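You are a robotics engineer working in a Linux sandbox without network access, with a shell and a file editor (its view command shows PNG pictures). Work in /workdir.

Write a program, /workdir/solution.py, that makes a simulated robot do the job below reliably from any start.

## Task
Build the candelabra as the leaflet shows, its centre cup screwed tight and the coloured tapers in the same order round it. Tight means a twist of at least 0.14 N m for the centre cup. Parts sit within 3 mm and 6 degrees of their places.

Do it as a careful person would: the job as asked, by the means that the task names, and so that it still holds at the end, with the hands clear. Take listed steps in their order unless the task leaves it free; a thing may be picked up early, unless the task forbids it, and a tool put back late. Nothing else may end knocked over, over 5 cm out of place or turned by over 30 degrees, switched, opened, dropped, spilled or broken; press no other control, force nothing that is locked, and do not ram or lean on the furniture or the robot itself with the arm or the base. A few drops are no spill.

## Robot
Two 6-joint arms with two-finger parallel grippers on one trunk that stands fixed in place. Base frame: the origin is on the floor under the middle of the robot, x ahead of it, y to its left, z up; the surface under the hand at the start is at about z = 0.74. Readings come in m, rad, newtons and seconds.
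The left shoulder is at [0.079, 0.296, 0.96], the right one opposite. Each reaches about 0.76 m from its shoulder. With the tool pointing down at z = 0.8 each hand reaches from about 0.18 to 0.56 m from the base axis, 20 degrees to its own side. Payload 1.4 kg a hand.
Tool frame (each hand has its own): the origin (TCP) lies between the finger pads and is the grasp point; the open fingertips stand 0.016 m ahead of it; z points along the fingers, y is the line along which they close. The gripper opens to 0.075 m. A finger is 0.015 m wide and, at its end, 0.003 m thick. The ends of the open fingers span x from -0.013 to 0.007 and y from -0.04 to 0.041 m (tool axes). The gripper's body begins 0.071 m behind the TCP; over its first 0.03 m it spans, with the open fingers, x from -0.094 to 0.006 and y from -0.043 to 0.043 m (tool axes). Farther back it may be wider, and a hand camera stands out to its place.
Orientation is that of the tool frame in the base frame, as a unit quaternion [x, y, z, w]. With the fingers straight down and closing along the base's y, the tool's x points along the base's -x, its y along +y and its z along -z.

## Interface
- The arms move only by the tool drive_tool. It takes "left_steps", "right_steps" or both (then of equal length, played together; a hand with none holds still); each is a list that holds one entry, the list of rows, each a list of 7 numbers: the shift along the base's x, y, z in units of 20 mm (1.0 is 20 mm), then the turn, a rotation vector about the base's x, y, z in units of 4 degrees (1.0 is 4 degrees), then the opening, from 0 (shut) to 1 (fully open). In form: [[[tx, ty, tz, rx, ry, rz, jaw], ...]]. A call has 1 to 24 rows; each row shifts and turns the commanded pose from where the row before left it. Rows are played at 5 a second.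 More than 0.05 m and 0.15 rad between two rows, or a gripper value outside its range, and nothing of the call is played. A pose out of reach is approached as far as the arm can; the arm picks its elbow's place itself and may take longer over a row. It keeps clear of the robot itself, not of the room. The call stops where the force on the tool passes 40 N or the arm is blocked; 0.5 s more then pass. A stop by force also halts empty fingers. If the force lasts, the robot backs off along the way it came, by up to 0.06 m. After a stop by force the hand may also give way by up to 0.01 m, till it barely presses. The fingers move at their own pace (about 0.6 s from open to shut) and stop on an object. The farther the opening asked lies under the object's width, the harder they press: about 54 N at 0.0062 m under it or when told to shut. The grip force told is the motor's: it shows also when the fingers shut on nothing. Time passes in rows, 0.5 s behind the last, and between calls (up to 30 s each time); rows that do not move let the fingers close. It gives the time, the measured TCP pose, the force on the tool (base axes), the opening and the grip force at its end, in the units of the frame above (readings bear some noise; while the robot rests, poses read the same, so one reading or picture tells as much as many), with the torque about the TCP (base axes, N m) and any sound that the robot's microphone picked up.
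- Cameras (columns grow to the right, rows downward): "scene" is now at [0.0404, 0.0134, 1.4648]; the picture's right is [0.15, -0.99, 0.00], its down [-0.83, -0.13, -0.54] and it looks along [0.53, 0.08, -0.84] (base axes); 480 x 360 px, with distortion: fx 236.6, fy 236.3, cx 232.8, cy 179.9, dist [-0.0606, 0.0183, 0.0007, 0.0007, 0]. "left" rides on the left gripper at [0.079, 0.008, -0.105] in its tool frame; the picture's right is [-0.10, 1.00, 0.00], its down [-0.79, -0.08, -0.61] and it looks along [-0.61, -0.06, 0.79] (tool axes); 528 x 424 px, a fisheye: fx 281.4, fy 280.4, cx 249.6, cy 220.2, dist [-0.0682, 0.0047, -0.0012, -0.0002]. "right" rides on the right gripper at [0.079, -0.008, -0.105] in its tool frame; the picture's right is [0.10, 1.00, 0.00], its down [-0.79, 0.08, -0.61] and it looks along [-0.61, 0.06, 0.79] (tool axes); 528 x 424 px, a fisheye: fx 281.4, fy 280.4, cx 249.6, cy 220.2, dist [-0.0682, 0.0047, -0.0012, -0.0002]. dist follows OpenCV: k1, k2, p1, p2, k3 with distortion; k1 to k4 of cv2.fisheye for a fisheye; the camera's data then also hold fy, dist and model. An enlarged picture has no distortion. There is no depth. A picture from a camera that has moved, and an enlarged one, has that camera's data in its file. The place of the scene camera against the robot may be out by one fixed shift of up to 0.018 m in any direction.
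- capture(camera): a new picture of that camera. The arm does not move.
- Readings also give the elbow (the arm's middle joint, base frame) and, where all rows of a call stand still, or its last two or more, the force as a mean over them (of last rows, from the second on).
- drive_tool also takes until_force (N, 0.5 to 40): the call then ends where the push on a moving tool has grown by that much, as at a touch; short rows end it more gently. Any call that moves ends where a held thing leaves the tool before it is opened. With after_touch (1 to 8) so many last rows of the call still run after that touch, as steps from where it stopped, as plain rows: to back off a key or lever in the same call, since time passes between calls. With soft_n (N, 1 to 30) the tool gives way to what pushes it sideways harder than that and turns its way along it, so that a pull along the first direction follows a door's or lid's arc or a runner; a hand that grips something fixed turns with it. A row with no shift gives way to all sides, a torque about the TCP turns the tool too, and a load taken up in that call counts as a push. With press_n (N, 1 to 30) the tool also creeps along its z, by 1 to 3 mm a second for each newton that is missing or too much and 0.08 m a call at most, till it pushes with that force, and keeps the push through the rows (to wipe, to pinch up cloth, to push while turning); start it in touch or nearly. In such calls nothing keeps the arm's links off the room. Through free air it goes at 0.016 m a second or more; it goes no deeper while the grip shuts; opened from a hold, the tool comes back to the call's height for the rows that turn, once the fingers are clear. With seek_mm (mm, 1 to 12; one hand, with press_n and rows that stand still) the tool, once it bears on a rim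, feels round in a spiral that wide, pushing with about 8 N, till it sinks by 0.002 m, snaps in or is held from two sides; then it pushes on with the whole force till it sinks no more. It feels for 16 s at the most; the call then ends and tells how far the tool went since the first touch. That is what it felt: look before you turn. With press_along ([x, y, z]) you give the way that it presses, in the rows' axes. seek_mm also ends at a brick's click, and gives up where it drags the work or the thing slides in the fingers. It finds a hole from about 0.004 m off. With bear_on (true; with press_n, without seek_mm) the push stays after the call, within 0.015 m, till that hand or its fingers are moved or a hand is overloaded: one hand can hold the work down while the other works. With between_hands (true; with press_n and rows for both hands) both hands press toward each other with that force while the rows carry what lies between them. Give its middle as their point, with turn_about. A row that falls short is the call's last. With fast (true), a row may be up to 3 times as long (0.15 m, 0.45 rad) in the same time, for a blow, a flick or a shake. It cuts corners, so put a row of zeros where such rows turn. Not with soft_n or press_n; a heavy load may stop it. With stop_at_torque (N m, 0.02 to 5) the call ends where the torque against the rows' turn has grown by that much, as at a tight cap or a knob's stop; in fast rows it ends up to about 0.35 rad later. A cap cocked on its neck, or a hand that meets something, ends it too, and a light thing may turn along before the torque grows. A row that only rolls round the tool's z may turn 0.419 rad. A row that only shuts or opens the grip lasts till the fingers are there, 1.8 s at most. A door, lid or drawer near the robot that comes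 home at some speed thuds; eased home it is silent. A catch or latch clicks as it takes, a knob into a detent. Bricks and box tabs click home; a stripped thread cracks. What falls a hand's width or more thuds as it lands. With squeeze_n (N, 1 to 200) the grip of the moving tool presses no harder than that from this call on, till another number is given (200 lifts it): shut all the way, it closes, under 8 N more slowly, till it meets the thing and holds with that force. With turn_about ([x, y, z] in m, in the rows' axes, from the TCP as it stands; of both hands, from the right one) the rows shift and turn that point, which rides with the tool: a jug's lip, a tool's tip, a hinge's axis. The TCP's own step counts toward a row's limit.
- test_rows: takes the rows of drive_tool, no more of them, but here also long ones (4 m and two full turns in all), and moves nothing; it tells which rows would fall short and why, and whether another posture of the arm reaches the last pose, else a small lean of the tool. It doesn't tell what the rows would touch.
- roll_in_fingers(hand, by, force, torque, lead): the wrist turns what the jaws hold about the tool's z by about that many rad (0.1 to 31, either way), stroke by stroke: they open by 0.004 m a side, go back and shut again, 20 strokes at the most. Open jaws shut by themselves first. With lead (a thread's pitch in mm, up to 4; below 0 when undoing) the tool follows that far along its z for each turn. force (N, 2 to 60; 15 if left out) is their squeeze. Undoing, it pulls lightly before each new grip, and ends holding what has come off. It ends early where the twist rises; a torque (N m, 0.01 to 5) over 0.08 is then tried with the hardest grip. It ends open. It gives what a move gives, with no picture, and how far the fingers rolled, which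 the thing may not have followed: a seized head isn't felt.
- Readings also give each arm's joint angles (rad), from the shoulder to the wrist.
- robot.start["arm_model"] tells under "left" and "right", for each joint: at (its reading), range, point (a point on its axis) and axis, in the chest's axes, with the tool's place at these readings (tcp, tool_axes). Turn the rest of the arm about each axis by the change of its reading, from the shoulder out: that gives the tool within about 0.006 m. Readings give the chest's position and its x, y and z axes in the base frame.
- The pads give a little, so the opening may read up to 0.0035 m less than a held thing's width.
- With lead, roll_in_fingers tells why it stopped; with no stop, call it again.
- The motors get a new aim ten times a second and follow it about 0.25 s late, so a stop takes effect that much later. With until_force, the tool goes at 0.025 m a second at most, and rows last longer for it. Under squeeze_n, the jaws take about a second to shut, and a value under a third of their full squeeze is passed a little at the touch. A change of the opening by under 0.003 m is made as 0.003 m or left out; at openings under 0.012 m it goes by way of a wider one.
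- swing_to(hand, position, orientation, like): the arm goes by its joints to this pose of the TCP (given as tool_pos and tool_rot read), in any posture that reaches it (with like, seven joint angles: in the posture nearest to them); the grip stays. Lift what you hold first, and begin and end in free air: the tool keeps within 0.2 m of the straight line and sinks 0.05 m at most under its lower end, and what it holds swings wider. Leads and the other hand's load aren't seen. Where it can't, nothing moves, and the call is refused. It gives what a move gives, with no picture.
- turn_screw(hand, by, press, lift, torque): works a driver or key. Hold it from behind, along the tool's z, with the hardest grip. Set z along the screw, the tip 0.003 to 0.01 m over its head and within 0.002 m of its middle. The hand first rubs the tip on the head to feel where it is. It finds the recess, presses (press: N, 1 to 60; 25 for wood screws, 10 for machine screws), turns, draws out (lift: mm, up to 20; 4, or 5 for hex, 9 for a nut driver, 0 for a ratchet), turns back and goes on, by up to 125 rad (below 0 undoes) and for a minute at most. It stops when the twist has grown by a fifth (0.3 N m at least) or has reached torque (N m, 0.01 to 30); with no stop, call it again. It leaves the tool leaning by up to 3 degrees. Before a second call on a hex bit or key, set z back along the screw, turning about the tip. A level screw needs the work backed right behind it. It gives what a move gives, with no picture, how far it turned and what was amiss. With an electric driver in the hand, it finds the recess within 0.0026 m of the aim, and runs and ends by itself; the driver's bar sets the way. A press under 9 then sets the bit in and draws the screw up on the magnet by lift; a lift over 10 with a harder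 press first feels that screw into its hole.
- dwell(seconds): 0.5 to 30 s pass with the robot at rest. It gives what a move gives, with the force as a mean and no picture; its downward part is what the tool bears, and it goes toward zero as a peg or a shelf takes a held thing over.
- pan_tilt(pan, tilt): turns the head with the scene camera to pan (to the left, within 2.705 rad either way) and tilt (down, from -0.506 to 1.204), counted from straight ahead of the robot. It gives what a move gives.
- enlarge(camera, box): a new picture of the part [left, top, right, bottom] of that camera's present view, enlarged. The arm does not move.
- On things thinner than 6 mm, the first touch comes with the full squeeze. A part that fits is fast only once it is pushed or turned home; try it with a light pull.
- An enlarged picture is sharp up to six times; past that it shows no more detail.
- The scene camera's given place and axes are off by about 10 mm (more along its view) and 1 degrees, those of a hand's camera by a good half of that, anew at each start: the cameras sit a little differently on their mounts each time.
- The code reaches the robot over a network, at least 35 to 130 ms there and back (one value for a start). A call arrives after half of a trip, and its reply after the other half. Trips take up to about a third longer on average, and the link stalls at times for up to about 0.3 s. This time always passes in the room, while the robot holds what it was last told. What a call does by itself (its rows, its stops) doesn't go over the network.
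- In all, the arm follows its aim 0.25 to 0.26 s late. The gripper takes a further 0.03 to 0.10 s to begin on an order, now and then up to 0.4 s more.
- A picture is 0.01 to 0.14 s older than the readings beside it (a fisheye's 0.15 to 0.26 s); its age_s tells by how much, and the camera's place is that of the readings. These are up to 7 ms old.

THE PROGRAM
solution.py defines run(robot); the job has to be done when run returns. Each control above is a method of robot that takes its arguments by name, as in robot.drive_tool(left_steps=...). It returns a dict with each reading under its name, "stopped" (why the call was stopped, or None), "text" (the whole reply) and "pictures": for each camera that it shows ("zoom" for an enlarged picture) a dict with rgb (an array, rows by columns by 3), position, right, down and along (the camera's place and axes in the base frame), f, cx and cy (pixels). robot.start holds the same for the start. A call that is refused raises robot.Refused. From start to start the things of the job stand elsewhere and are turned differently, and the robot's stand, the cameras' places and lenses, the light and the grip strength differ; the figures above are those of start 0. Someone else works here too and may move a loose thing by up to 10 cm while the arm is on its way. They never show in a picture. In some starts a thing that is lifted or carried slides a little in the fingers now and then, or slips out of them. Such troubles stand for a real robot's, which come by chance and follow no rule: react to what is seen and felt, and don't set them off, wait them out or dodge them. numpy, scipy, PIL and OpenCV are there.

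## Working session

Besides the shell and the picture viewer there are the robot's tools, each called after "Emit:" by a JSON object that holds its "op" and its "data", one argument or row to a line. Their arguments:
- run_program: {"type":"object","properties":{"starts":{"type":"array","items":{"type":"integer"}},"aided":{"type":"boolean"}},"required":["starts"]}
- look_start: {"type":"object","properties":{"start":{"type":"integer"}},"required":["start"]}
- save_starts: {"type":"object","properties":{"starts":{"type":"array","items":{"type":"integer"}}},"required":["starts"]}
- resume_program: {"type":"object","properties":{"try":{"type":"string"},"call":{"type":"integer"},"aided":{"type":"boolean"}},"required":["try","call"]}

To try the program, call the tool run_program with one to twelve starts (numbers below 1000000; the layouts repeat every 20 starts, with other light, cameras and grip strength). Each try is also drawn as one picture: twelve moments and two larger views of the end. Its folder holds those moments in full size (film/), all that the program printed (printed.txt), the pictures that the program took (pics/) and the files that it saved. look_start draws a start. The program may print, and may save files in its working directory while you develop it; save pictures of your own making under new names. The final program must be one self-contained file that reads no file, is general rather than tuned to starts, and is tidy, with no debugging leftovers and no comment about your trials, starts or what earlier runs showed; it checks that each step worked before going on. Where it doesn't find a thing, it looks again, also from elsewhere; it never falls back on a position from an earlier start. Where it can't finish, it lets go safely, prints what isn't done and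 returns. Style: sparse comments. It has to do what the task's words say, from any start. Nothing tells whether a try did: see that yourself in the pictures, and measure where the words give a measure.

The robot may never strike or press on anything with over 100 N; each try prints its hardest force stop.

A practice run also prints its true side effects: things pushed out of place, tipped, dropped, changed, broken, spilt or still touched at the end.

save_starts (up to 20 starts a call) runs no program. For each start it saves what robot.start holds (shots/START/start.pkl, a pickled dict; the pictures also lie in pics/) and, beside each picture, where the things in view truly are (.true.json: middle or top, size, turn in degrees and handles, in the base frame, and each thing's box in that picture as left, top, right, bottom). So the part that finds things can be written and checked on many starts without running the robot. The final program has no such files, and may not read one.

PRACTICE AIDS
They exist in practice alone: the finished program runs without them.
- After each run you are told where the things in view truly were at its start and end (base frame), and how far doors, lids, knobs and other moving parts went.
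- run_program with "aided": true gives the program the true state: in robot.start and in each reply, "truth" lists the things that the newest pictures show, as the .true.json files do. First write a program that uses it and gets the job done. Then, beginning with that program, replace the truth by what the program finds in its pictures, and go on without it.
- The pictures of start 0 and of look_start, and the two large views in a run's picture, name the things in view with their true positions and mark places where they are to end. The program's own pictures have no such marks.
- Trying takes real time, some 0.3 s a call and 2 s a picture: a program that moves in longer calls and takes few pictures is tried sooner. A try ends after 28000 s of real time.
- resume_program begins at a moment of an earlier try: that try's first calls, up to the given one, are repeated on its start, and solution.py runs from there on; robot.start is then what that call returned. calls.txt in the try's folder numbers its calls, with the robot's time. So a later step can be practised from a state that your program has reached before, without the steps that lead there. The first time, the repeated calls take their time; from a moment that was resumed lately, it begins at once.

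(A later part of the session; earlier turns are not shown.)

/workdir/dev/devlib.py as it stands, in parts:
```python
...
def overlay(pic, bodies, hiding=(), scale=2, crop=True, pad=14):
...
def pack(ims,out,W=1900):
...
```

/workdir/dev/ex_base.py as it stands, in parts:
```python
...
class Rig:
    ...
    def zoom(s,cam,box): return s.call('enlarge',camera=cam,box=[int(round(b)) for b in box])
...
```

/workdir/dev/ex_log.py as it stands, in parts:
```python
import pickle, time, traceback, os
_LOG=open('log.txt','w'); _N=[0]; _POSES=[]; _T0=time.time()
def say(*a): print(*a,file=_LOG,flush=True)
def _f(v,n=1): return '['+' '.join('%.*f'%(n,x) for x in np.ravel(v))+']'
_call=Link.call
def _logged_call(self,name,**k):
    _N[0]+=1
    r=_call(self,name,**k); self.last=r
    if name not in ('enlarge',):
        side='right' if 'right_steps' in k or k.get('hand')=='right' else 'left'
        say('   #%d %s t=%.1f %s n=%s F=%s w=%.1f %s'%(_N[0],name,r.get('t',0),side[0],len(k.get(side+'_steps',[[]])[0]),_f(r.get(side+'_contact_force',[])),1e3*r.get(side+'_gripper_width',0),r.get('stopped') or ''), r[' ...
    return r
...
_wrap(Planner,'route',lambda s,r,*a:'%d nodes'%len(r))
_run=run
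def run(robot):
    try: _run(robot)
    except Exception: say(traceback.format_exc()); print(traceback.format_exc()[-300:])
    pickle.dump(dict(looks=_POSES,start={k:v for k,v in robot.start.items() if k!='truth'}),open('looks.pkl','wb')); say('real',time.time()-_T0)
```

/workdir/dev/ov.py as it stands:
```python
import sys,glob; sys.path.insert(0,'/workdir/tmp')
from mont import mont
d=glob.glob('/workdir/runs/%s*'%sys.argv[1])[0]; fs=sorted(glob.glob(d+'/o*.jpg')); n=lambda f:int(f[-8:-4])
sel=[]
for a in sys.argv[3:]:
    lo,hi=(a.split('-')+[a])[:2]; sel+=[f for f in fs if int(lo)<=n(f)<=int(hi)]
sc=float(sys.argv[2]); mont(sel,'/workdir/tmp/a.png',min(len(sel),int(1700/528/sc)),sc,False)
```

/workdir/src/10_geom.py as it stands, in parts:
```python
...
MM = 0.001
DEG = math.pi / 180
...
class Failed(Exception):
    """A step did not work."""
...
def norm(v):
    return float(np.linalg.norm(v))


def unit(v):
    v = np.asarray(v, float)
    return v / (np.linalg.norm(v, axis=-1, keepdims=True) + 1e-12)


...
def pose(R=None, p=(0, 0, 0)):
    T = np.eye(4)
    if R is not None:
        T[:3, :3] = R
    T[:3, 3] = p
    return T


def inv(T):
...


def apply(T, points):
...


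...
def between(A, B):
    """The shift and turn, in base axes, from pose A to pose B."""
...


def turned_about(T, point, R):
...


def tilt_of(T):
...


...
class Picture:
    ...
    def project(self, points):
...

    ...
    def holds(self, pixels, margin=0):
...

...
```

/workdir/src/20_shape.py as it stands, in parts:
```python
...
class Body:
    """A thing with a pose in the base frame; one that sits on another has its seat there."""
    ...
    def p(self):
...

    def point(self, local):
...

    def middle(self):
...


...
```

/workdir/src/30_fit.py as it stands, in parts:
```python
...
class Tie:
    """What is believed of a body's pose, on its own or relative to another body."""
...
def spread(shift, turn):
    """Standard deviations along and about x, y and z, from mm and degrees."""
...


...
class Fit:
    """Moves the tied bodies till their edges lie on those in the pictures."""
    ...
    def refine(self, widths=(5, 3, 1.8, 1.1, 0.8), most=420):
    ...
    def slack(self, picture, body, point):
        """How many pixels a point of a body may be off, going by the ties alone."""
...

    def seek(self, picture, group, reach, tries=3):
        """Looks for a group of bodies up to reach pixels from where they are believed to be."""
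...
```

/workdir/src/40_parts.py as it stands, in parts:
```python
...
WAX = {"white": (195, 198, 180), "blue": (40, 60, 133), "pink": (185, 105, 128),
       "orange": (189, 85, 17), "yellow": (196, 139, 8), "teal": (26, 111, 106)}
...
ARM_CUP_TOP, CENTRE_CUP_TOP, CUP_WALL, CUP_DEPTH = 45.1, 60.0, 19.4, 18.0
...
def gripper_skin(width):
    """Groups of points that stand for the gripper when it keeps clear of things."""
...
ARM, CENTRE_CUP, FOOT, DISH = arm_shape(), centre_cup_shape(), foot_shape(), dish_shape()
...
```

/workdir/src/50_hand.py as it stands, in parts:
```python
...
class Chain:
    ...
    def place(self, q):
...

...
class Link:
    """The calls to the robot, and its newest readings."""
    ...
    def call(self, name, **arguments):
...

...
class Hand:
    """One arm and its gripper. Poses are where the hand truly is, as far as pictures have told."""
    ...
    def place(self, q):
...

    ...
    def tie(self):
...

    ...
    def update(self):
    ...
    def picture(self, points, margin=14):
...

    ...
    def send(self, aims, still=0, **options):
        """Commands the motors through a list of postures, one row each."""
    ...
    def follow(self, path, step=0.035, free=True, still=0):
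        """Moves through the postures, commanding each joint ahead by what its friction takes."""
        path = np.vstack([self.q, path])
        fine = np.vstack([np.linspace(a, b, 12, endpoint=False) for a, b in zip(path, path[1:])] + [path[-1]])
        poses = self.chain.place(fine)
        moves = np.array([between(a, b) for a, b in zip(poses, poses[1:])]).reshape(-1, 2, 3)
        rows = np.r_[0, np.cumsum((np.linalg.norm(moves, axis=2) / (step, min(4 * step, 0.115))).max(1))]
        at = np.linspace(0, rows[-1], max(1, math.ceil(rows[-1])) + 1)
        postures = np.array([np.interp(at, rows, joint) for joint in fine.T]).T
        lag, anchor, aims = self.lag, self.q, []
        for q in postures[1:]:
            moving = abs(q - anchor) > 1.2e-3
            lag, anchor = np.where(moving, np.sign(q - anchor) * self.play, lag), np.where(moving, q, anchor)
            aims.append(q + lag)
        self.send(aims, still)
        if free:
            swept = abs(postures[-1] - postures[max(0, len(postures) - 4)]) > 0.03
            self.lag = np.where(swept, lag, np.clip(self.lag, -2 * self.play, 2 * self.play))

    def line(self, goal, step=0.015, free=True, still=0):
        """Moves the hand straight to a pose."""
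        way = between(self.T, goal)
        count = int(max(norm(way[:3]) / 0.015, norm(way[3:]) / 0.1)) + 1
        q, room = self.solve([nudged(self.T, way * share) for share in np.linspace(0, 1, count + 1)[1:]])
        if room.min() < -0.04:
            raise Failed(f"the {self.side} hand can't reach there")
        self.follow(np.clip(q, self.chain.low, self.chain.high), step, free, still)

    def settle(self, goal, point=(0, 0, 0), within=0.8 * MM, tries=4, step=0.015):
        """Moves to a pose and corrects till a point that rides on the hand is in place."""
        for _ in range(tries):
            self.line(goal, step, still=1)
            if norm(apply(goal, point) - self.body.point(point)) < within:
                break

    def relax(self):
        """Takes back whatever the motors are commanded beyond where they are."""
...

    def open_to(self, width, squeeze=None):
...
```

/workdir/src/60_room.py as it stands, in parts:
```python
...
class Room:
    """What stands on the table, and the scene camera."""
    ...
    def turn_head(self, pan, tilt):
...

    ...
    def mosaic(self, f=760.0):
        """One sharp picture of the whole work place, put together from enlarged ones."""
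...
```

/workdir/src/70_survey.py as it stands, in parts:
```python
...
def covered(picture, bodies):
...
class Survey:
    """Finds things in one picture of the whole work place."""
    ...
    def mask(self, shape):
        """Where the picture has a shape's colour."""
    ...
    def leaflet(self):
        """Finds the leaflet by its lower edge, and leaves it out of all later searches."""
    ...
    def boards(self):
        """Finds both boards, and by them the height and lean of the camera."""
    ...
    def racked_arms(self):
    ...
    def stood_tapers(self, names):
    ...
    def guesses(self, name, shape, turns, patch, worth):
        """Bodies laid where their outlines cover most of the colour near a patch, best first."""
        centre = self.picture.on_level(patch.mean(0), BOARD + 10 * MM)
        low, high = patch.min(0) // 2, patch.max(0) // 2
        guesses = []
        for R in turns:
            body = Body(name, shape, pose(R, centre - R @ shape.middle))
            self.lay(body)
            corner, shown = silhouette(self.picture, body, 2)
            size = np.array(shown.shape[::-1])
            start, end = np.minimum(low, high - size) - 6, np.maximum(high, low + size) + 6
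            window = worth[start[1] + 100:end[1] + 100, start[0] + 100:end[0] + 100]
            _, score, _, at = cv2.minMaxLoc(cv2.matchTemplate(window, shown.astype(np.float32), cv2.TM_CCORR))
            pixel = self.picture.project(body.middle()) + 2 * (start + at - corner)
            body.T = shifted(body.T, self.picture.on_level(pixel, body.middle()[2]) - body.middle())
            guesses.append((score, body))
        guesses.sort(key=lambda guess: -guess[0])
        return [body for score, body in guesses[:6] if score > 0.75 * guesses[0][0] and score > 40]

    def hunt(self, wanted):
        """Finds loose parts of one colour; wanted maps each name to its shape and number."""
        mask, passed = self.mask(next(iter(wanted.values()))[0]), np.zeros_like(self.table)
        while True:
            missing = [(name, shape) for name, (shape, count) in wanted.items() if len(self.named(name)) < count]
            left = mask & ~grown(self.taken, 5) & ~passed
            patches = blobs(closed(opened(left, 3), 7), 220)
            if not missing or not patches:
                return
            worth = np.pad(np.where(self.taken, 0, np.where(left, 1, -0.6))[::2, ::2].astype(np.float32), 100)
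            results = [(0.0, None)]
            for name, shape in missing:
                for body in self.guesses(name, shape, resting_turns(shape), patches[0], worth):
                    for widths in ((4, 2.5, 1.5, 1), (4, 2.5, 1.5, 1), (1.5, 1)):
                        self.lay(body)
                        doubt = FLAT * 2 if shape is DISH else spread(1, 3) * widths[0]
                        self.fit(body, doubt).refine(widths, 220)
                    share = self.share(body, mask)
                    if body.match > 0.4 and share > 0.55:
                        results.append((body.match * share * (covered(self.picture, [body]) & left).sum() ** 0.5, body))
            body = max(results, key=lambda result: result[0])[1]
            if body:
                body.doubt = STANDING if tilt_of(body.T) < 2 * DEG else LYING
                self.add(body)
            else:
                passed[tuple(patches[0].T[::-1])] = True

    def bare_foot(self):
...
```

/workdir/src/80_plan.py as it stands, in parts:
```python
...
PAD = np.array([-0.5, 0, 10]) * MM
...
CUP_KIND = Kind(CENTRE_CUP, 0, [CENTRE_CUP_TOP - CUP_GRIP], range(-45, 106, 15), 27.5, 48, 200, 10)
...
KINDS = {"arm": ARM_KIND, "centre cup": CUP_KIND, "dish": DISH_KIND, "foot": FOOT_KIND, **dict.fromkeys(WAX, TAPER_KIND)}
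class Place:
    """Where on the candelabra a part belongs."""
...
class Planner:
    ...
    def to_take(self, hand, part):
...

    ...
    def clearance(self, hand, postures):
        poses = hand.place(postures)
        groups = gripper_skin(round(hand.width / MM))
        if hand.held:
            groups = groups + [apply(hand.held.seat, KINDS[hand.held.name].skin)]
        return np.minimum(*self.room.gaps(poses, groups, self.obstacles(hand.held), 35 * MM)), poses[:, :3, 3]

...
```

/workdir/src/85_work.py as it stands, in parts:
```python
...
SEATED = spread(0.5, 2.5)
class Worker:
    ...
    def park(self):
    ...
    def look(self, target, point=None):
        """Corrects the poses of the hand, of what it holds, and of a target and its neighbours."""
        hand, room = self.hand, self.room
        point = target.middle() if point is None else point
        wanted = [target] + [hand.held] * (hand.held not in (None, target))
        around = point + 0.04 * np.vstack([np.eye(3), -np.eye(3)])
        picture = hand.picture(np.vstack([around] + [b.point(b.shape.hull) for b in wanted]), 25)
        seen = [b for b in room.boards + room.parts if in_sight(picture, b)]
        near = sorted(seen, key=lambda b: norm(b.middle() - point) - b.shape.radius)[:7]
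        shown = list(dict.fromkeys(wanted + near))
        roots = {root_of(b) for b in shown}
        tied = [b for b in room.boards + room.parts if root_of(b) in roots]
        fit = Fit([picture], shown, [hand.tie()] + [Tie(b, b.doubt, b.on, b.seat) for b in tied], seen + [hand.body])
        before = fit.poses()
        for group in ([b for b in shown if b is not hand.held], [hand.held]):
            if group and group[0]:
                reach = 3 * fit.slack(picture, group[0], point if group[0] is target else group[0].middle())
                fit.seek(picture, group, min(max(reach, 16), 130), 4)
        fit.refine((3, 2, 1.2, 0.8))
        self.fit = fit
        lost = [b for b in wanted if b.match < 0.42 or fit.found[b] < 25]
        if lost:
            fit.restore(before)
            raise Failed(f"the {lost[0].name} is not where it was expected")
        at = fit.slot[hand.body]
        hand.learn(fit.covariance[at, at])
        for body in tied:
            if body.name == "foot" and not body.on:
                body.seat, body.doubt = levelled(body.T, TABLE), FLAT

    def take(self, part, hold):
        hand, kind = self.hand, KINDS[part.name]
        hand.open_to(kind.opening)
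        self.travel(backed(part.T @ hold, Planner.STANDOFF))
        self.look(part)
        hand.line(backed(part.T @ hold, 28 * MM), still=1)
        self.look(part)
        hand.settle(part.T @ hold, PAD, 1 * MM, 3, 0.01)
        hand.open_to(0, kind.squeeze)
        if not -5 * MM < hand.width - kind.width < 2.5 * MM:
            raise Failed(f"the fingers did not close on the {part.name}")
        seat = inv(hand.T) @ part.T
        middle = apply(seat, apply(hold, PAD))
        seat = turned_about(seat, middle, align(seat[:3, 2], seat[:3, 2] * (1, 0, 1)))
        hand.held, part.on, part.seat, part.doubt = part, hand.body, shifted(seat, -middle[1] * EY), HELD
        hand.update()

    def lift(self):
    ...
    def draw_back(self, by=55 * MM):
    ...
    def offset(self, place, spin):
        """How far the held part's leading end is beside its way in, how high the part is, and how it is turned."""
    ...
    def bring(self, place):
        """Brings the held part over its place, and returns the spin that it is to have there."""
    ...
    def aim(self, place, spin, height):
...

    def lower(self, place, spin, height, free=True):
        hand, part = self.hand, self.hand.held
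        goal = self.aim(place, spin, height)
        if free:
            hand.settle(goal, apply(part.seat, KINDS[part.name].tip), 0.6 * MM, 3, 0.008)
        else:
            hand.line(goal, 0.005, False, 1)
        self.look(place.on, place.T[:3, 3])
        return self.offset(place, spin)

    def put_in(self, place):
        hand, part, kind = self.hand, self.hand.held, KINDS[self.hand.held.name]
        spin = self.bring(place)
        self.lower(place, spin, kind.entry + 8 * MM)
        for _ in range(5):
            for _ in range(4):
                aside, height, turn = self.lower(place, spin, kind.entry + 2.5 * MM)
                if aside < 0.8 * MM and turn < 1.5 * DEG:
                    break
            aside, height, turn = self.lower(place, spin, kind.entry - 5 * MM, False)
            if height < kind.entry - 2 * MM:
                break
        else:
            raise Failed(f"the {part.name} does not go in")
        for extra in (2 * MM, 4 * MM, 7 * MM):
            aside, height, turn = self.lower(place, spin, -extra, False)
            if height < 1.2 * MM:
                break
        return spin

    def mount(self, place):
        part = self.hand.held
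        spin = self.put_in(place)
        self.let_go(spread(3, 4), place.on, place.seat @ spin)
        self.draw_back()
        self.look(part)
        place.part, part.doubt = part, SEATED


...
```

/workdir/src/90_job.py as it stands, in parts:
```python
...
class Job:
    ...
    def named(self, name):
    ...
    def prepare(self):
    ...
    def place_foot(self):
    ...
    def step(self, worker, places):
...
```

View /workdir/tmp/a.png

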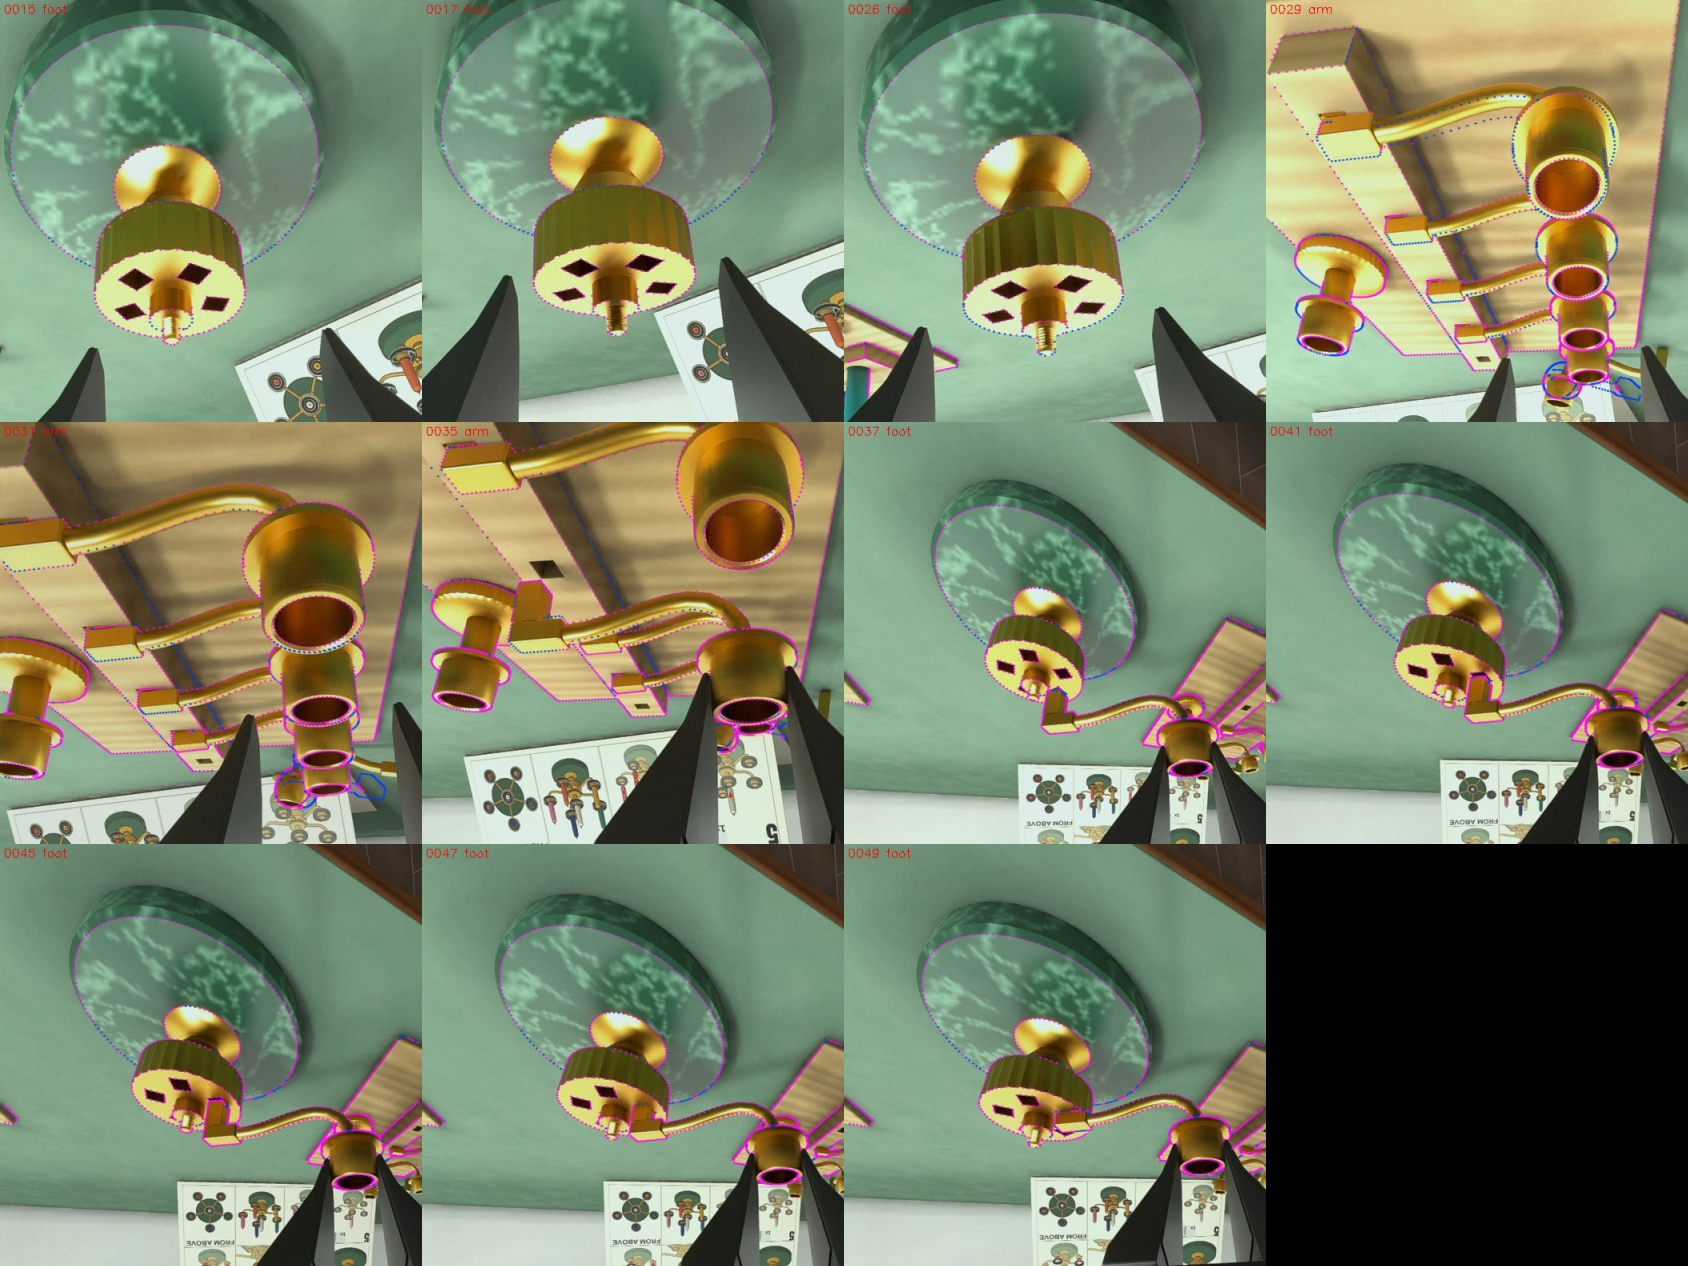

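```bash
cd /workdir && sed -n '75,400p' runs/009_start3/log.txt | grep -E "lower|^>> (take|mount)|LOST|LOOK.*arm moved" | cut -c1-110; python3 - <<'E'
exec(open('/workdir/dev/devlib.py').read())
D=pickle.load(open('runs/009_start3/looks.pkl','rb'))['looks']
i=[j for j,s in enumerate(D[0]['state']) if s[0]=='arm'][-1]
for r in D[::6]+D[-1:]:
    T=r['state'][i][1]; print(r['call'],T[:3,3].round(3),round(tilt_of(T)/DEG))
print(D[-1]['error'].round(4))
E
```

```text
   lower to 28.0: [-0.0 -0.1 28.4] [0.7 0.1 -0.1]
   lower to 22.5: [-2.2 1.1 21.6] [0.4 0.6 -0.7]
   lower to 22.5: [0.9 -2.8 23.8] [-1.7 -0.6 0.1]
   lower to 22.5: [-0.0 -0.6 21.9] [0.9 0.3 -0.1]
   lower to 15.0: [-0.3 0.1 15.0] [-0.1 0.1 0.2]
   lower to -2.0: [-0.9 0.4 6.2] [0.5 0.8 0.1]
   lower to -4.0: [-0.7 0.3 3.0] [0.2 0.7 0.1]
   lower to -7.0: [-0.3 0.3 0.6] [-0.8 0.3 0.4]
LOOK #91 ok arm moved [0.2 2.3 0.6] [0.6 2.5 -1.4] ar0.64/307 ar0.61/120 fo0.75/234 bo0.00/0 ce0.00/0 0.3s
>> take arm  call 91
LOOK #94 ok arm moved [2.9 -0.1 -1.5] [-0.5 0.7 0.2] ar0.68/314 bo0.70/233 ar0.77/299 ce0.77/350 ar0.00/0 0.4s
LOOK #96 ok arm moved [0.3 -0.8 -0.4] [-0.4 0.3 0.0] ar0.72/327 bo0.67/404 ar0.78/254 ce0.78/220 ar0.00/0 0.4s
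LOOK #102 ok arm moved [-0.8 -0.2 -0.9] [0.0 0.2 -0.3] held [-0.8 -0.2 -0.9] [0.0 0.2 -0.3] ar0.78/297 bo0.65/
>> mount arm call 102
   lower to 28.0: [0.3 1.2 24.1] [-0.3 0.3 -0.6]
   lower to 22.5: [1.6 0.7 22.1] [-0.1 -0.3 0.7]
   lower to 22.5: [-1.7 1.8 20.7] [-0.2 0.3 0.3]
   lower to 22.5: [2.2 1.5 21.4] [0.4 -0.3 -0.3]
   lower to 22.5: [-1.1 -0.3 21.1] [0.1 0.4 0.1]
   lower to 15.0: [-0.6 -0.3 15.0] [-0.6 -0.1 -0.5]
   lower to -2.0: [-1.0 -0.6 4.1] [-0.0 0.5 0.5]
   lower to -4.0: [-1.1 0.0 -0.4] [0.5 0.7 0.3]
LOOK #134 ok arm moved [0.6 2.3 -1.9] [-0.8 -0.6 -0.9] ar0.81/320 ar0.57/141 fo0.78/395 ar0.62/34 bo0.72/159 0
>> take arm  call 134
LOOK #137 ok arm moved [1.0 -1.9 0.4] [1.3 0.9 -0.3] ar0.62/307 bo0.63/334 ce0.76/265 ar0.00/0 bo0.00/0 0.2s
LOOK #139 ok arm moved [-1.3 0.0 1.4] [0.1 0.1 0.0] ar0.63/310 bo0.63/206 ce0.76/230 ar0.00/0 ar0.00/0 0.3s
LOOK #145 ok arm moved [0.5 2.1 0.5] [-0.1 1.7 -1.3] held [0.5 2.1 0.5] [-0.1 1.7 -1.3] ar0.68/285 bo0.58/147 
>> mount arm call 145
   lower to 28.0: [-0.8 -1.2 26.6] [-0.5 0.6 -0.5]
   lower to 22.5: [0.3 -0.7 19.0] [-0.4 -0.0 -0.1]
   lower to 22.5: [0.6 -0.4 20.0] [-0.5 -0.4 0.1]
   lower to 15.0: [0.5 -0.3 13.5] [0.2 -0.0 -0.1]
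   lower to -2.0: [-0.0 -0.3 0.4] [-0.1 -0.0 -0.1]
LOOK #167 ok arm moved [0.4 -1.4 -0.6] [-0.3 -1.0 0.5] ar0.74/287 ar0.73/154 fo0.76/227 ar0.72/82 ar0.65/76 0.
15 [0.586 0.433 0.799] 94
37 [0.586 0.433 0.788] 86
56 [0.586 0.433 0.788] 86
76 [0.585 0.438 0.782] 100
91 [0.585 0.438 0.782] 100
112 [0.588 0.433 0.773] 104
130 [0.588 0.433 0.773] 104
151 [0.588 0.433 0.773] 104
167 [0.588 0.433 0.773] 104
[ 0.005  -0.0001 -0.0098  0.0314 -0.002  -0.0037  0.      0.0001  0.005  -0.0013 -0.0027 -0.0009  0.0295  0.0025 -0.0002 -0.0002  0.0012  0.0001  0.0053 -0.0027  0.0065]
```

```bash
cd /workdir && ls runs/009_start3/pics | head -24 | tr '\n' ' '; cat runs/009_start3/pics/007_zoom.json; head -c 600 runs/009_start3/calls.txt
```

```text
000_left.json 000_left.png 000_right.json 000_right.png 000_scene.json 000_scene.png 002_zoom.json 002_zoom.png 005_zoom.json 005_zoom.png 007_scene.json 007_scene.png 008_zoom.json 008_zoom.png 009_zoom.json 009_zoom.png 010_zoom.json 010_zoom.png 011_zoom.json 011_zoom.png 012_zoom.json 012_zoom.png 013_zoom.json 013_zoom.png 1 3.6 s drive_tool
2 3.6 s enlarge
3 6.5 s drive_tool
4 6.5 s enlarge
5 7.7 s pan_tilt
6 7.8 s capture
7 7.8 s enlarge
8 7.9 s enlarge
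9 7.9 s enlarge
10 8.0 s enlarge
11 8.0 s enlarge
12 8.1 s enlarge
13 13.1 s drive_tool
14 17.5 s drive_tool
15 17.6 s enlarge
16 19.1 s drive_tool
17 19.1 s enlarge
18 20.6 s drive_tool
19 21.7 s drive_tool
20 22.6 s drive_tool
21 24.1 s drive_tool
22 28.2 s drive_tool
23 29.0 s drive_tool
24 30.1 s drive_tool
25 31.7 s drive_tool
26 31.7 s enlarge
27 33.3 s drive_tool
28 37.2 s drive_tool
29 37.2 s enlarge
30 39.2 s drive_tool
31 39.2 s enlarge
32 41.3 s drivcat: runs/009_start3/pics/007_zoom.json: No such file or directory
```

```bash
cd /workdir && cat runs/009_start3/pics/008_zoom.json | tr -d ' \n'; echo; cat >> dev/devlib.py <<'E'
def rundir(r): return glob.glob(f'/workdir/runs/{r}*')[0]
def load_pic(f):
    j=json.load(open(f[:-4]+'.json')); j=j.get('camera_data',j); return {**j,'rgb':cv2.imread(f)[...,::-1].copy()}
E
python3 - <<'E'
exec(open('/workdir/dev/devlib.py').read())
d=rundir('009'); start=pickle.load(open(d+'/looks.pkl','rb'))['start']
Z=[load_pic(f) for f in sorted(glob.glob(d+'/pics/*zoom.png'))[2:8]]; sc=load_pic(d+'/pics/007_scene.png')
class R:
    Refused=KeyError
    def pan_tilt(s,**k): return {}
    def capture(s,**k): return {'pictures':{'scene':sc}}
    def enlarge(s,**k): return {'pictures':{'zoom':Z.pop(0)}}
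R.start=start
link=Link(R()); room=Room(link); room.turn_head(0,0); pic=room.mosaic()
s=Survey(room,pic); s.boards(); card=s.leaflet(); s.racked_arms(); s.stood_tapers(WAX); s.bare_foot(); s.hunt({'arm':(ARM,5),'centre cup':(CENTRE_CUP,1)})
B=s.named('arm'); print([(round(b.match,2),round(tilt_of(b.T)/DEG)) for b in B])
m=s.mask(ARM); p=pic.project(B[-1].middle()).astype(int); sl=np.s_[max(0,p[1]-70):p[1]+70,p[0]-110:p[0]+110]
r=lambda im:cv2.resize(im,None,fx=2.5,fy=2.5,interpolation=cv2.INTER_CUBIC)
pack([r(pic.rgb[...,::-1][sl]),r(np.dstack([m*255,s.table*90,s.taken*120]).astype(np.uint8)[sl]),overlay(pic,B[-1:],(),2.5,pad=40)],'tmp/a.png')
E
```

```text
{"position":[0.0455,0.0093,1.4695],"right":[0.1009,-0.9949,0.0],"down":[-0.8085,-0.082,-0.5827],"along":[0.5797,0.0588,-0.8127],"f":690.0,"cx":599.6,"cy":157.7,"age_s":0.039}
[(np.float64(0.83), 3), (np.float64(0.85), 2), (np.float64(0.85), 2), (np.float64(0.83), 3), (np.float64(0.78), 94)]
```

View /workdir/tmp/a.png

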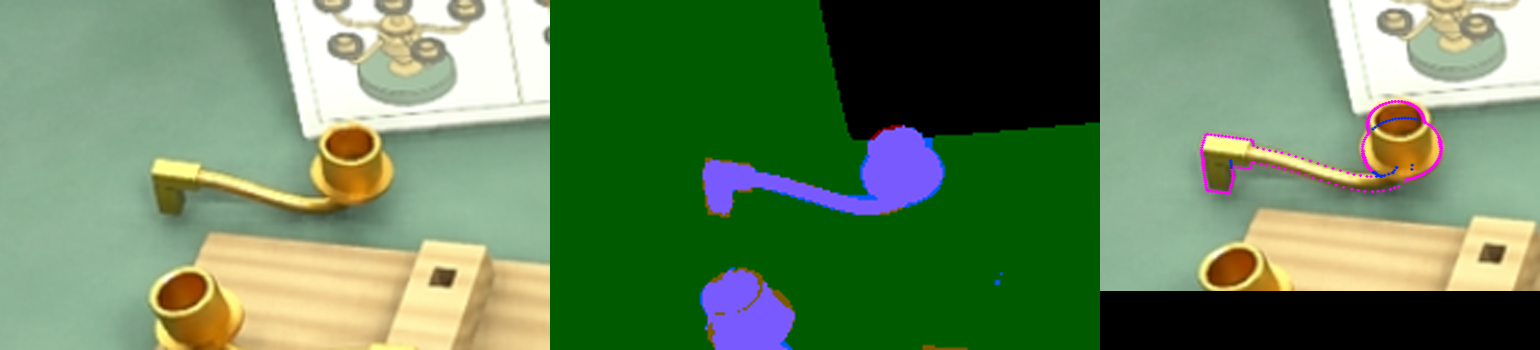

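```bash
cd /workdir && python3 - <<'E'
s=open('src/70_survey.py').read()
s=s.replace('''        return [body for score, body in guesses[:6] if score > 0.75 * guesses[0][0] and score > 40]
''','''        best = [body for score, body in guesses[:5] if score > 0.75 * guesses[0][0] and score > 40]
        ray = unit(centre - self.picture.T[:3, 3])
        twins = [(np.eye(3) - 2 * np.outer(ray, ray)) @ b.T[:3, :3] @ np.diag([1, -1, 1]) @ b.T[:3, :3].T for b in best]
        return best + [Body(name, shape, turned_about(b.T, b.middle(), R)) for b, R in zip(best, twins) if shape is not DISH]
''')
s=s.replace('''        """Bodies laid where their outlines cover most of the colour near a patch, best first."""''','''        """Bodies whose outlines cover most of the colour near a patch, and their twins with the same outline."""''')
s=s.replace('''                        self.fit(body, doubt).refine(widths, 220)
''','''                        fit = self.fit(body, doubt).refine(widths, 220 if widths[0] > 2 else 2000)
''')
s=s.replace("results.append((body.match * share * (covered(self.picture, [body]) & left).sum() ** 0.5, body))","results.append(((body.match - 0.35) * fit.sought[body] * share, body))")
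open('src/70_survey.py','w').write(s)

s=open('src/50_hand.py').read()
a=s.index("        lag, anchor, aims = self.lag, self.q, []"); b=s.index("    def line(self")
s=s[:a]+'''        lag, anchor, aims, reversing = self.lag, self.q, [], self.lag
        for q in postures[1:]:
            moving = abs(q - anchor) > 1e-3
            lag, anchor = np.where(moving, np.sign(q - anchor) * self.play, lag), np.where(moving, q, anchor)
            aims.append(q + lag)
        moved = self.send(aims, still)
        if free:
            slid = (abs(moved) > 1e-3) & (abs(lag) == self.play) | (abs(postures - self.q).max(0) > 0.03)
            self.lag = np.where(slid, lag, np.clip(self.lag, 5e-4 - self.play, self.play - 5e-4))

'''+s[b:]
s=s.replace(", reversing = self.lag, self.q, [], self.lag"," = self.lag, self.q, []")
open('src/50_hand.py','w').write(s)

s=open('src/80_plan.py').read()
s=s.replace("groups = gripper_skin(round(hand.width / MM))","groups = gripper_skin(round(max(hand.width / MM, 75 * hand.jaw)))")
open('src/80_plan.py','w').write(s)

s=open('src/85_work.py').read()
a=s.index("        fit = Fit([picture], shown, [hand.tie()]"); b=s.index("        at = fit.slot[hand.body]")
s=s[:a]+'''        ties = {b: Tie(b, b.doubt, b.on, b.seat) for b in tied} | {hand.body: hand.tie()}
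        fit = Fit([picture], shown, list(ties.values()), seen + [hand.body])
        before = {b: b.T for b in ties}
        reach = {b: np.clip(3 * fit.slack(picture, b, b.middle()), 16, 130) for b in wanted}
        standing = [b for b in shown if b is not hand.held]
        rigid = Fit([picture], standing, [ties[b] for b in (hand.body, hand.held) if b], fit.others)
        rigid.seek(picture, standing, reach[target], 4).refine((3, 2), 200)
        for body in wanted:
            if body is hand.held or body.match < 0.6:
                fit.seek(picture, [body], min(reach[body], 40), 2)
        fit.refine((3, 2, 1.2, 0.8))
        lost = [b for b in wanted if b.match < 0.42 or fit.found[b] < 25]
        for body, T in before.items():
            if lost or body in room.parts and not body.on and body.seat is None and body is not target:
                body.T = T
        if lost:
            raise Failed(f"the {lost[0].name} is not where it was expected")
'''+s[b:]
s=s.replace("        hand.open_to(kind.opening)\n        self.travel","        hand.jaw = kind.opening / 0.075\n        self.travel")
a=s.index("    def lower(self"); b=s.index("    def mount(self")
s=s[:a]+'''    def lower(self, place, spin, height, free=True):
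        hand, part = self.hand, self.hand.held
        goal = self.aim(place, spin, height)
        if free:
            hand.settle(goal, apply(part.seat, KINDS[part.name].tip), 0.6 * MM, 6, 0.008)
        else:
            hand.line(goal, 0.005, False, 1)
        self.look(place.on, place.T[:3, 3])
        return self.offset(place, spin)

    def put_in(self, place):
        part, kind = self.hand.held, KINDS[self.hand.held.name]
        spin = self.bring(place)
        for _ in range(5):
            for _ in range(3):
                aside, height, turn = self.lower(place, spin, kind.entry + 4 * MM)
                if aside < 1.0 * MM and turn < 1.8 * DEG:
                    break
            aside, height, turn = self.lower(place, spin, kind.entry - 6 * MM, False)
            if height < kind.entry - 2 * MM:
                break
        else:
            raise Failed(f"the {part.name} does not go in")
        for extra in (2 * MM, 4 * MM, 7 * MM):
            aside, height, turn = self.lower(place, spin, -extra, False)
            if height < 1.2 * MM:
                break
        return spin

'''+s[b:]
open('src/85_work.py','w').write(s)

s=open('src/50_hand.py').read()
s=s.replace('''            if norm(apply(goal, point) - self.body.point(point)) < within:''','''            if norm((apply(goal, point) - self.body.point(point)) * (1, 1, 0.5)) < within:''')
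open('src/50_hand.py','w').write(s)

s=open('dev/ex_log.py').read()
s=s.replace("    r=_call(self,name,**k); self.last=r\n","    r=_call(self,name,**k); _CALLS.append((name,k,{**r,'pictures':{c:{a:b for a,b in d.items() if a!='rgb'} for c,d in r.get('pictures',{}).items()}}))\n")
s=s.replace("_POSES=[];","_POSES=[]; _CALLS=[]; _SENDS=[];").replace("dict(looks=_POSES,","dict(looks=_POSES,calls=_CALLS,sends=_SENDS,")
s=s.replace("_run=run\n",'''_send=Hand.send
def _logged_send(self,aims,*a,**k):
    rec=dict(side=self.side,q0=self.q.copy(),lag0=self.lag.copy(),aims=np.array(aims),call=_N[0]+1,held=self.held and self.held.name); _SENDS.append(rec)
    try: return _send(self,aims,*a,**k)
    finally: rec.update(q1=self.q.copy())
Hand.send=_logged_send
_run=run
''')
s=s.replace("else ''),","else ''),").replace("r['text'][:600]","r['text'][:900].replace(chr(10),' | ')")
open('dev/ex_log.py','w').write(s)
E
cat > dev/ex_cup.py <<'E'
def _exp(self):
    self.prepare(); self.place_foot()
    w=self.workers[0]; h=w.hand; cup=self.named('centre cup')[0]; place=Place('centre cup',self.foot,pose(None,(0,0,.0981)))
    take=self.planner.to_take(h,cup)[3]; w.take(cup,CUP_KIND.holds[3,np.argmax(take+np.roll(take,2)+np.roll(take,-2))]); w.lift()
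    spin=w.bring(place)
    for _ in range(3):
        a,z,t=w.lower(place,spin,14*MM)
        if a<1*MM: break
    w.lower(place,spin,5*MM,False); w.lower(place,spin,0,False)
    pitch=1.5
    for by,tq in ((3.0,0.06),(6.3,0.06),(20,0.06),(20,0.25)):
        h.relax()
        say('ROLL',by,tq,'q',_f(h.q,3)); r=self.link.call('roll_in_fingers',hand='left',by=by,force=20,torque=tq,lead=pitch)
        if h.held: h.held=None; cup.on,cup.seat,cup.doubt=self.foot,place.seat@spin,spread(np.array([1,1,6]),3)
        h.update(); h.lag[:]=0; h.jaw=h.width/.075
        say('after q',_f(h.q,3),'pad in cup',_f(apply(inv(cup.T),h.body.point(PAD))/MM))
        w.look(cup); say('cup',_f(between(place.T@spin,cup.T)/np.repeat([MM,DEG],3)),'pad in cup',_f(apply(inv(cup.T),h.body.point(PAD))/MM))
    h.open_to(.048); w.draw_back(); cup.doubt=SEATED; w.park()
    w=self.workers[1]
    self.step(w,[Place('dish',cup,pose(None,(0,0,(CENTRE_CUP_TOP-CUP_WALL)*MM)))])
    self.step(w,[Place('white',cup,pose(None,(0,0,(CENTRE_CUP_TOP-CUP_DEPTH)*MM)))])
    w.park()
Job.run=_exp
E
python3 tmp/t.py 2>&1 | grep mean; python3 dev/build.py dev/ex_log.py dev/ex_cup.py && python3 -c "import solution"
```

```text
   mean [ 3.6 -1.9  0.3  0.3] maxdev [3.1 0.8 1.5 1.6]
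   mean [14.7  2.2  0.2  0.1] maxdev [4.5 1.9 1.4 2.2]
   mean [-3.2 -8.5  0.1  0.2] maxdev [13.4  4.4  2.   2. ]
   mean [ 4.9 14.5  0.5  0.5] maxdev [7.3 2.1 1.7 6.6]
   mean [-4.4 -8.4  0.3  0.1] maxdev [4.1 2.8 1.6 1.7]
   mean [-0.3  5.8  0.4  0.2] maxdev [2.  1.5 2.1 1.8]
   mean [12.7  2.3  0.2  0.4] maxdev [1.  0.8 1.6 1.8]
   mean [-10.7   2.8   0.1   0.1] maxdev [2.9 1.3 1.  1. ]
   mean [-12.7 -11.2   0.2   0.2] maxdev [4.7 2.4 1.3 2.5]
   mean [9.3 9.1 0.2 0.2] maxdev [3.4 1.7 1.3 2.1]
   mean [ -0.6 -10.9   0.1   0.7] maxdev [1.8 1.8 1.2 3.5]
   mean [9.8 3.7 0.4 0. ] maxdev [6.5 3.7 1.7 1.9]
```

Emit:
{"op": "run_program", "data": {
  "starts": [1,6]
}}

```text
start 1: the program ran to its end; ended at 95 s after 64 calls; force stops 0; side effects: none; picture: runs/010_start1/film.png
truly, at the start (base frame, m): candelabra foot middle [0.526, -0.028, 0.794], turned -1.0 degrees; candelabra arm middle [0.406, 0.278, 0.78], turned 95.0 degrees; candelabra arm middle [0.457, 0.282, 0.78], turned 95.0 degrees; candelabra arm middle [0.509, 0.287, 0.78], turned 95.0 degrees; candelabra arm middle [0.561, 0.291, 0.78], turned 95.0 degrees; candelabra arm middle [0.613, 0.295, 0.78], turned 95.0 degrees; drip dish middle [0.391, -0.236, 0.754], turned -93.0 degrees; blue taper middle [0.606, -0.333, 0.807], turned -93.0 degrees; drip dish middle [0.386, -0.321, 0.754], turned -93.0 degrees; teal taper middle [0.549, -0.262, 0.807], turned -93.0 degrees; drip dish middle [0.381, -0.406, 0.754], turned -93.0 degrees; yellow taper middle [0.602, -0.401, 0.807], turned -93.0 degrees; drip dish middle [0.475, -0.241, 0.754], turned -93.0 degrees; orange taper middle [0.542, -0.398, 0.807], turned -93.0 degrees; drip dish middle [0.471, -0.326, 0.754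], turned -93.0 degrees; pink taper middle [0.609, -0.265, 0.807], turned -93.0 degrees
truly, at the end (base frame, m): candelabra foot middle [0.393, 0.049, 0.794], turned -2.0 degrees; candelabra arm middle [0.406, 0.278, 0.78], turned 95.0 degrees; candelabra arm middle [0.457, 0.282, 0.78], turned 95.0 degrees; candelabra arm middle [0.509, 0.286, 0.78], turned 95.0 degrees; candelabra arm middle [0.561, 0.291, 0.78], turned 95.0 degrees; candelabra arm middle [0.613, 0.295, 0.78], turned 95.0 degrees; drip dish middle [0.391, -0.236, 0.754], turned -93.0 degrees; blue taper middle [0.606, -0.333, 0.807], turned -93.0 degrees; drip dish middle [0.386, -0.321, 0.754], turned -93.0 degrees; teal taper middle [0.549, -0.262, 0.807], turned -93.0 degrees; drip dish middle [0.381, -0.406, 0.754], turned -93.0 degrees; yellow taper middle [0.602, -0.401, 0.807], turned -93.0 degrees; drip dish middle [0.475, -0.241, 0.754], turned -93.0 degrees; orange taper middle [0.542, -0.398, 0.807], turned -93.0 degrees; drip dish middle [0.471, -0.326, 0.754], turned -93.0 degrees; pink taper middle [0.609, -0.265, 0.807], turned -93.0 degrees
PAD))/MM))
    ~~~~~~^^^^^
  File "solution.py", line 1851, in _logged_look
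    r=_look(self,target,*a,**k); ok=True; return r
  File "solution.py", line 1643, in look
    raise Failed(f"the {lost[0].name} is not where it was expected")
<run_path>.Failed: the centre cup is not where it was expected

start 6: the program ran to its end; ended at 16 s after 14 calls; force stops 0; side effects: none; picture: runs/010_start6/film.png
truly, at the start (base frame, m): candelabra foot middle [0.506, 0.074, 0.794], turned 178.0 degrees; candelabra arm middle [0.338, 0.444, 0.78], turned 103.0 degrees; candelabra arm middle [0.389, 0.456, 0.78], turned 103.0 degrees; candelabra arm middle [0.44, 0.467, 0.78], turned 103.0 degrees; candelabra arm middle [0.49, 0.479, 0.78], turned 103.0 degrees; candelabra arm middle [0.541, 0.491, 0.78], turned 103.0 degrees; drip dish middle [0.34, -0.08, 0.754], turned -90.0 degrees; blue taper middle [0.56, -0.165, 0.807], turned -90.0 degrees; drip dish middle [0.34, -0.165, 0.754], turned -90.0 degrees; teal taper middle [0.5, -0.097, 0.807], turned -90.0 degrees; drip dish middle [0.4, -0.295, 0.753], turned -2.0 degrees; yellow taper middle [0.56, -0.233, 0.807], turned -90.0 degrees; drip dish middle [0.425, -0.08, 0.754], turned -90.0 degrees; orange taper middle [0.5, -0.233, 0.807], turned -90.0 degrees; drip dish middle [0.565, -0.294, 0.754], turned 16.0 degrees; pink taper middle [0.56, -0.097, 0.807], turned -90.0 degrees
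truly, at the end (base frame, m): candelabra foot middle [0.595, 0.074, 0.794], turned 178.0 degrees; candelabra arm middle [0.338, 0.444, 0.78], turned 103.0 degrees; candelabra arm middle [0.389, 0.456, 0.78], turned 103.0 degrees; candelabra arm middle [0.44, 0.467, 0.78], turned 103.0 degrees; candelabra arm middle [0.49, 0.479, 0.78], turned 103.0 degrees; candelabra arm middle [0.541, 0.491, 0.78], turned 103.0 degrees; drip dish middle [0.34, -0.08, 0.754], turned -90.0 degrees; blue taper middle [0.56, -0.165, 0.807], turned -90.0 degrees; drip dish middle [0.34, -0.165, 0.754], turned -90.0 degrees; teal taper middle [0.5, -0.097, 0.807], turned -90.0 degrees; drip dish middle [0.4, -0.295, 0.753], turned -2.0 degrees; yellow taper middle [0.56, -0.233, 0.807], turned -90.0 degrees; drip dish middle [0.425, -0.08, 0.754], turned -90.0 degrees; orange taper middle [0.5, -0.233, 0.807], turned -90.0 degrees; drip dish middle [0.565, -0.294, 0.754], turned 16.0 degrees; pink taper middle [0.56, -0.097, 0.807], turned -90.0 degrees
f.look(part)
    ~~~~~~~~~^^^^^^
  File "solution.py", line 1851, in _logged_look
    r=_look(self,target,*a,**k); ok=True; return r
  File "solution.py", line 1643, in look
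    raise Failed(f"the {lost[0].name} is not where it was expected")
<run_path>.Failed: the foot is not where it was expected
```

```bash
cd /workdir && sed -n '/take centre/,$p' runs/010_start1/log.txt | grep -vE "^   #.*drive_tool|^  File|^    " | cut -c1-1000; python3 dev/ov.py 010_start1 0.62 44-70
```

```text
>> take centre cup  call 25
   route 2 nodes
LOOK #27 ok centre cup moved [-2.7 4.7 1.1] [-1.3 -0.8 0.5] ce0.66/283 bo0.70/298 ar0.63/100 ar0.76/83 ar0.76/109 0.3s
LOOK #29 ok centre cup moved [-1.0 -0.2 0.8] [0.1 -0.2 0.1] ce0.64/276 bo0.67/208 ar0.50/12 ar0.71/70 ar0.75/70 0.3s
LOOK #33 ok centre cup moved [0.3 -0.2 -0.3] [0.3 -0.2 -0.1] held [0.3 -0.2 -0.3] [0.3 -0.2 -0.1] ce0.62/252 bo0.63/178 ar0.72/103 ar0.76/87 ar0.76/69 0.5s
   route 2 nodes
LOOK #36 ok foot moved [-0.9 2.7 0.3] [-0.0 0.5 0.0] held [0.1 0.1 0.1] [-0.1 0.1 0.2] fo0.63/233 ce0.65/249 bo0.80/36 ar0.00/0 ar0.00/0 0.4s
LOOK #43 ok foot moved [-0.1 -1.9 0.7] [0.2 0.1 0.1] held [0.1 0.0 -0.0] [0.0 0.1 0.1] fo0.60/228 ce0.63/252 bo0.75/29 ar0.00/0 ar0.00/0 0.4s
   lower to 14.0: [-4.4 5.5 16.7] [1.2 0.5 0.5]
LOOK #50 ok foot moved [0.0 0.9 -0.0] [-0.1 -0.1 -0.0] held [0.0 -0.0 0.1] [0.0 0.0 -0.1] fo0.60/225 ce0.63/251 bo0.76/30 ar0.00/0 ar0.00/0 0.3s
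   lower to 14.0: [-1.5 2.5 15.4] [0.5 0.2 0.6]
LOOK #57 ok foot moved [1.1 -1.0 0.6] [0.1 0.2 0.2] held [-0.0 0.0 -0.0] [-0.0 -0.0 0.5] fo0.60/228 ce0.62/252 bo0.75/29 ar0.00/0 ar0.00/0 0.4s
   lower to 14.0: [-3.3 5.7 16.4] [1.1 0.4 -0.5]
LOOK #59 ok foot moved [0.6 -0.6 0.1] [0.1 0.1 -0.1] held [-0.1 -0.0 -0.0] [-0.0 -0.1 0.3] fo0.61/224 ce0.64/253 bo0.74/28 ar0.00/0 ar0.00/0 0.4s
   lower to 5.0: [-3.1 2.3 12.5] [0.6 0.8 -0.3]
LOOK #61 ok foot moved [-0.5 -0.0 0.5] [-0.0 -0.1 0.1] held [-0.0 -0.0 0.0] [0.0 -0.0 0.3] fo0.60/224 ce0.63/251 bo0.74/28 ar0.00/0 ar0.00/0 0.3s
   lower to 0.0: [-3.2 2.2 12.6] [0.6 0.8 0.0]
ROLL 3.0 0.06 q [0.764 0.588 1.328 1.216 1.609 -1.623]
   #63 roll_in_fingers t=95.1 l n=0 F=[0.2 0.3 0.0] w=0.0 the grip shut on nothing t: 95.1 | left_tool_pos: [0.3973, 0.0467, 0.9072] | left_tool_rot: [0.629, 0.778, 0.018, 0.009] | left_contact_force: [0.2, 0.3, 0.0] | left_mean force: [0.1, 0.0, 0.2] | left_torque: [0.01, -0.01, 0.0] | left_gripper_width: 0.0 | left_finger_force: 0.1 | left_joint angles: [0.721, 0.749, 0.0, 1.087, 1.29, 1.606, -0.639] | left_elbow: [0.21, 0.1679, 1.1531] | right_tool_pos: [0.1664, -0.5155, 1.0027] | right_tool_rot: [0.522, 0.853, -0.008, 0.0] | right_contact_force: [-0.2, 0.5, -1.7] | right_mean force: [0.24, -0.33, -0.3] | right_torque: [0.0, -0.01, -0.03] | right_gripper_width: 0.0751 | right_finger_force: 0.1 | right_joint angles: [-1.101, 0.04, 0.0, 1.693, 1.4, 1.585, -0.003] | right_elbow: [0.0739, -0.3268, 1.224] | chest position: [-0.0001, 0.0, 0.9599] | chest axes: [[1.0, 0.0, 0.0], [0.0, 1.0, 0.0], [0.0, 0.0, 1.0]] | head pan, tilt: [0.098, 0.951] | fingers rolled: 0.0 | strokes: 0 | stopped:
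after q [0.721 0.749 1.087 1.290 1.607 -0.639] pad in cup [2.7 -0.1 42.8]
LOOK #64 LOST centre cup moved [0.0 0.0 0.0] [0.0 0.0 0.0] ce0.14/259 fo0.71/364 bo0.00/0 ar0.00/0 ar0.00/0 0.4s
Traceback (most recent call last):
<run_path>.Failed: the centre cup is not where it was expected

real 133.66491889953613
```

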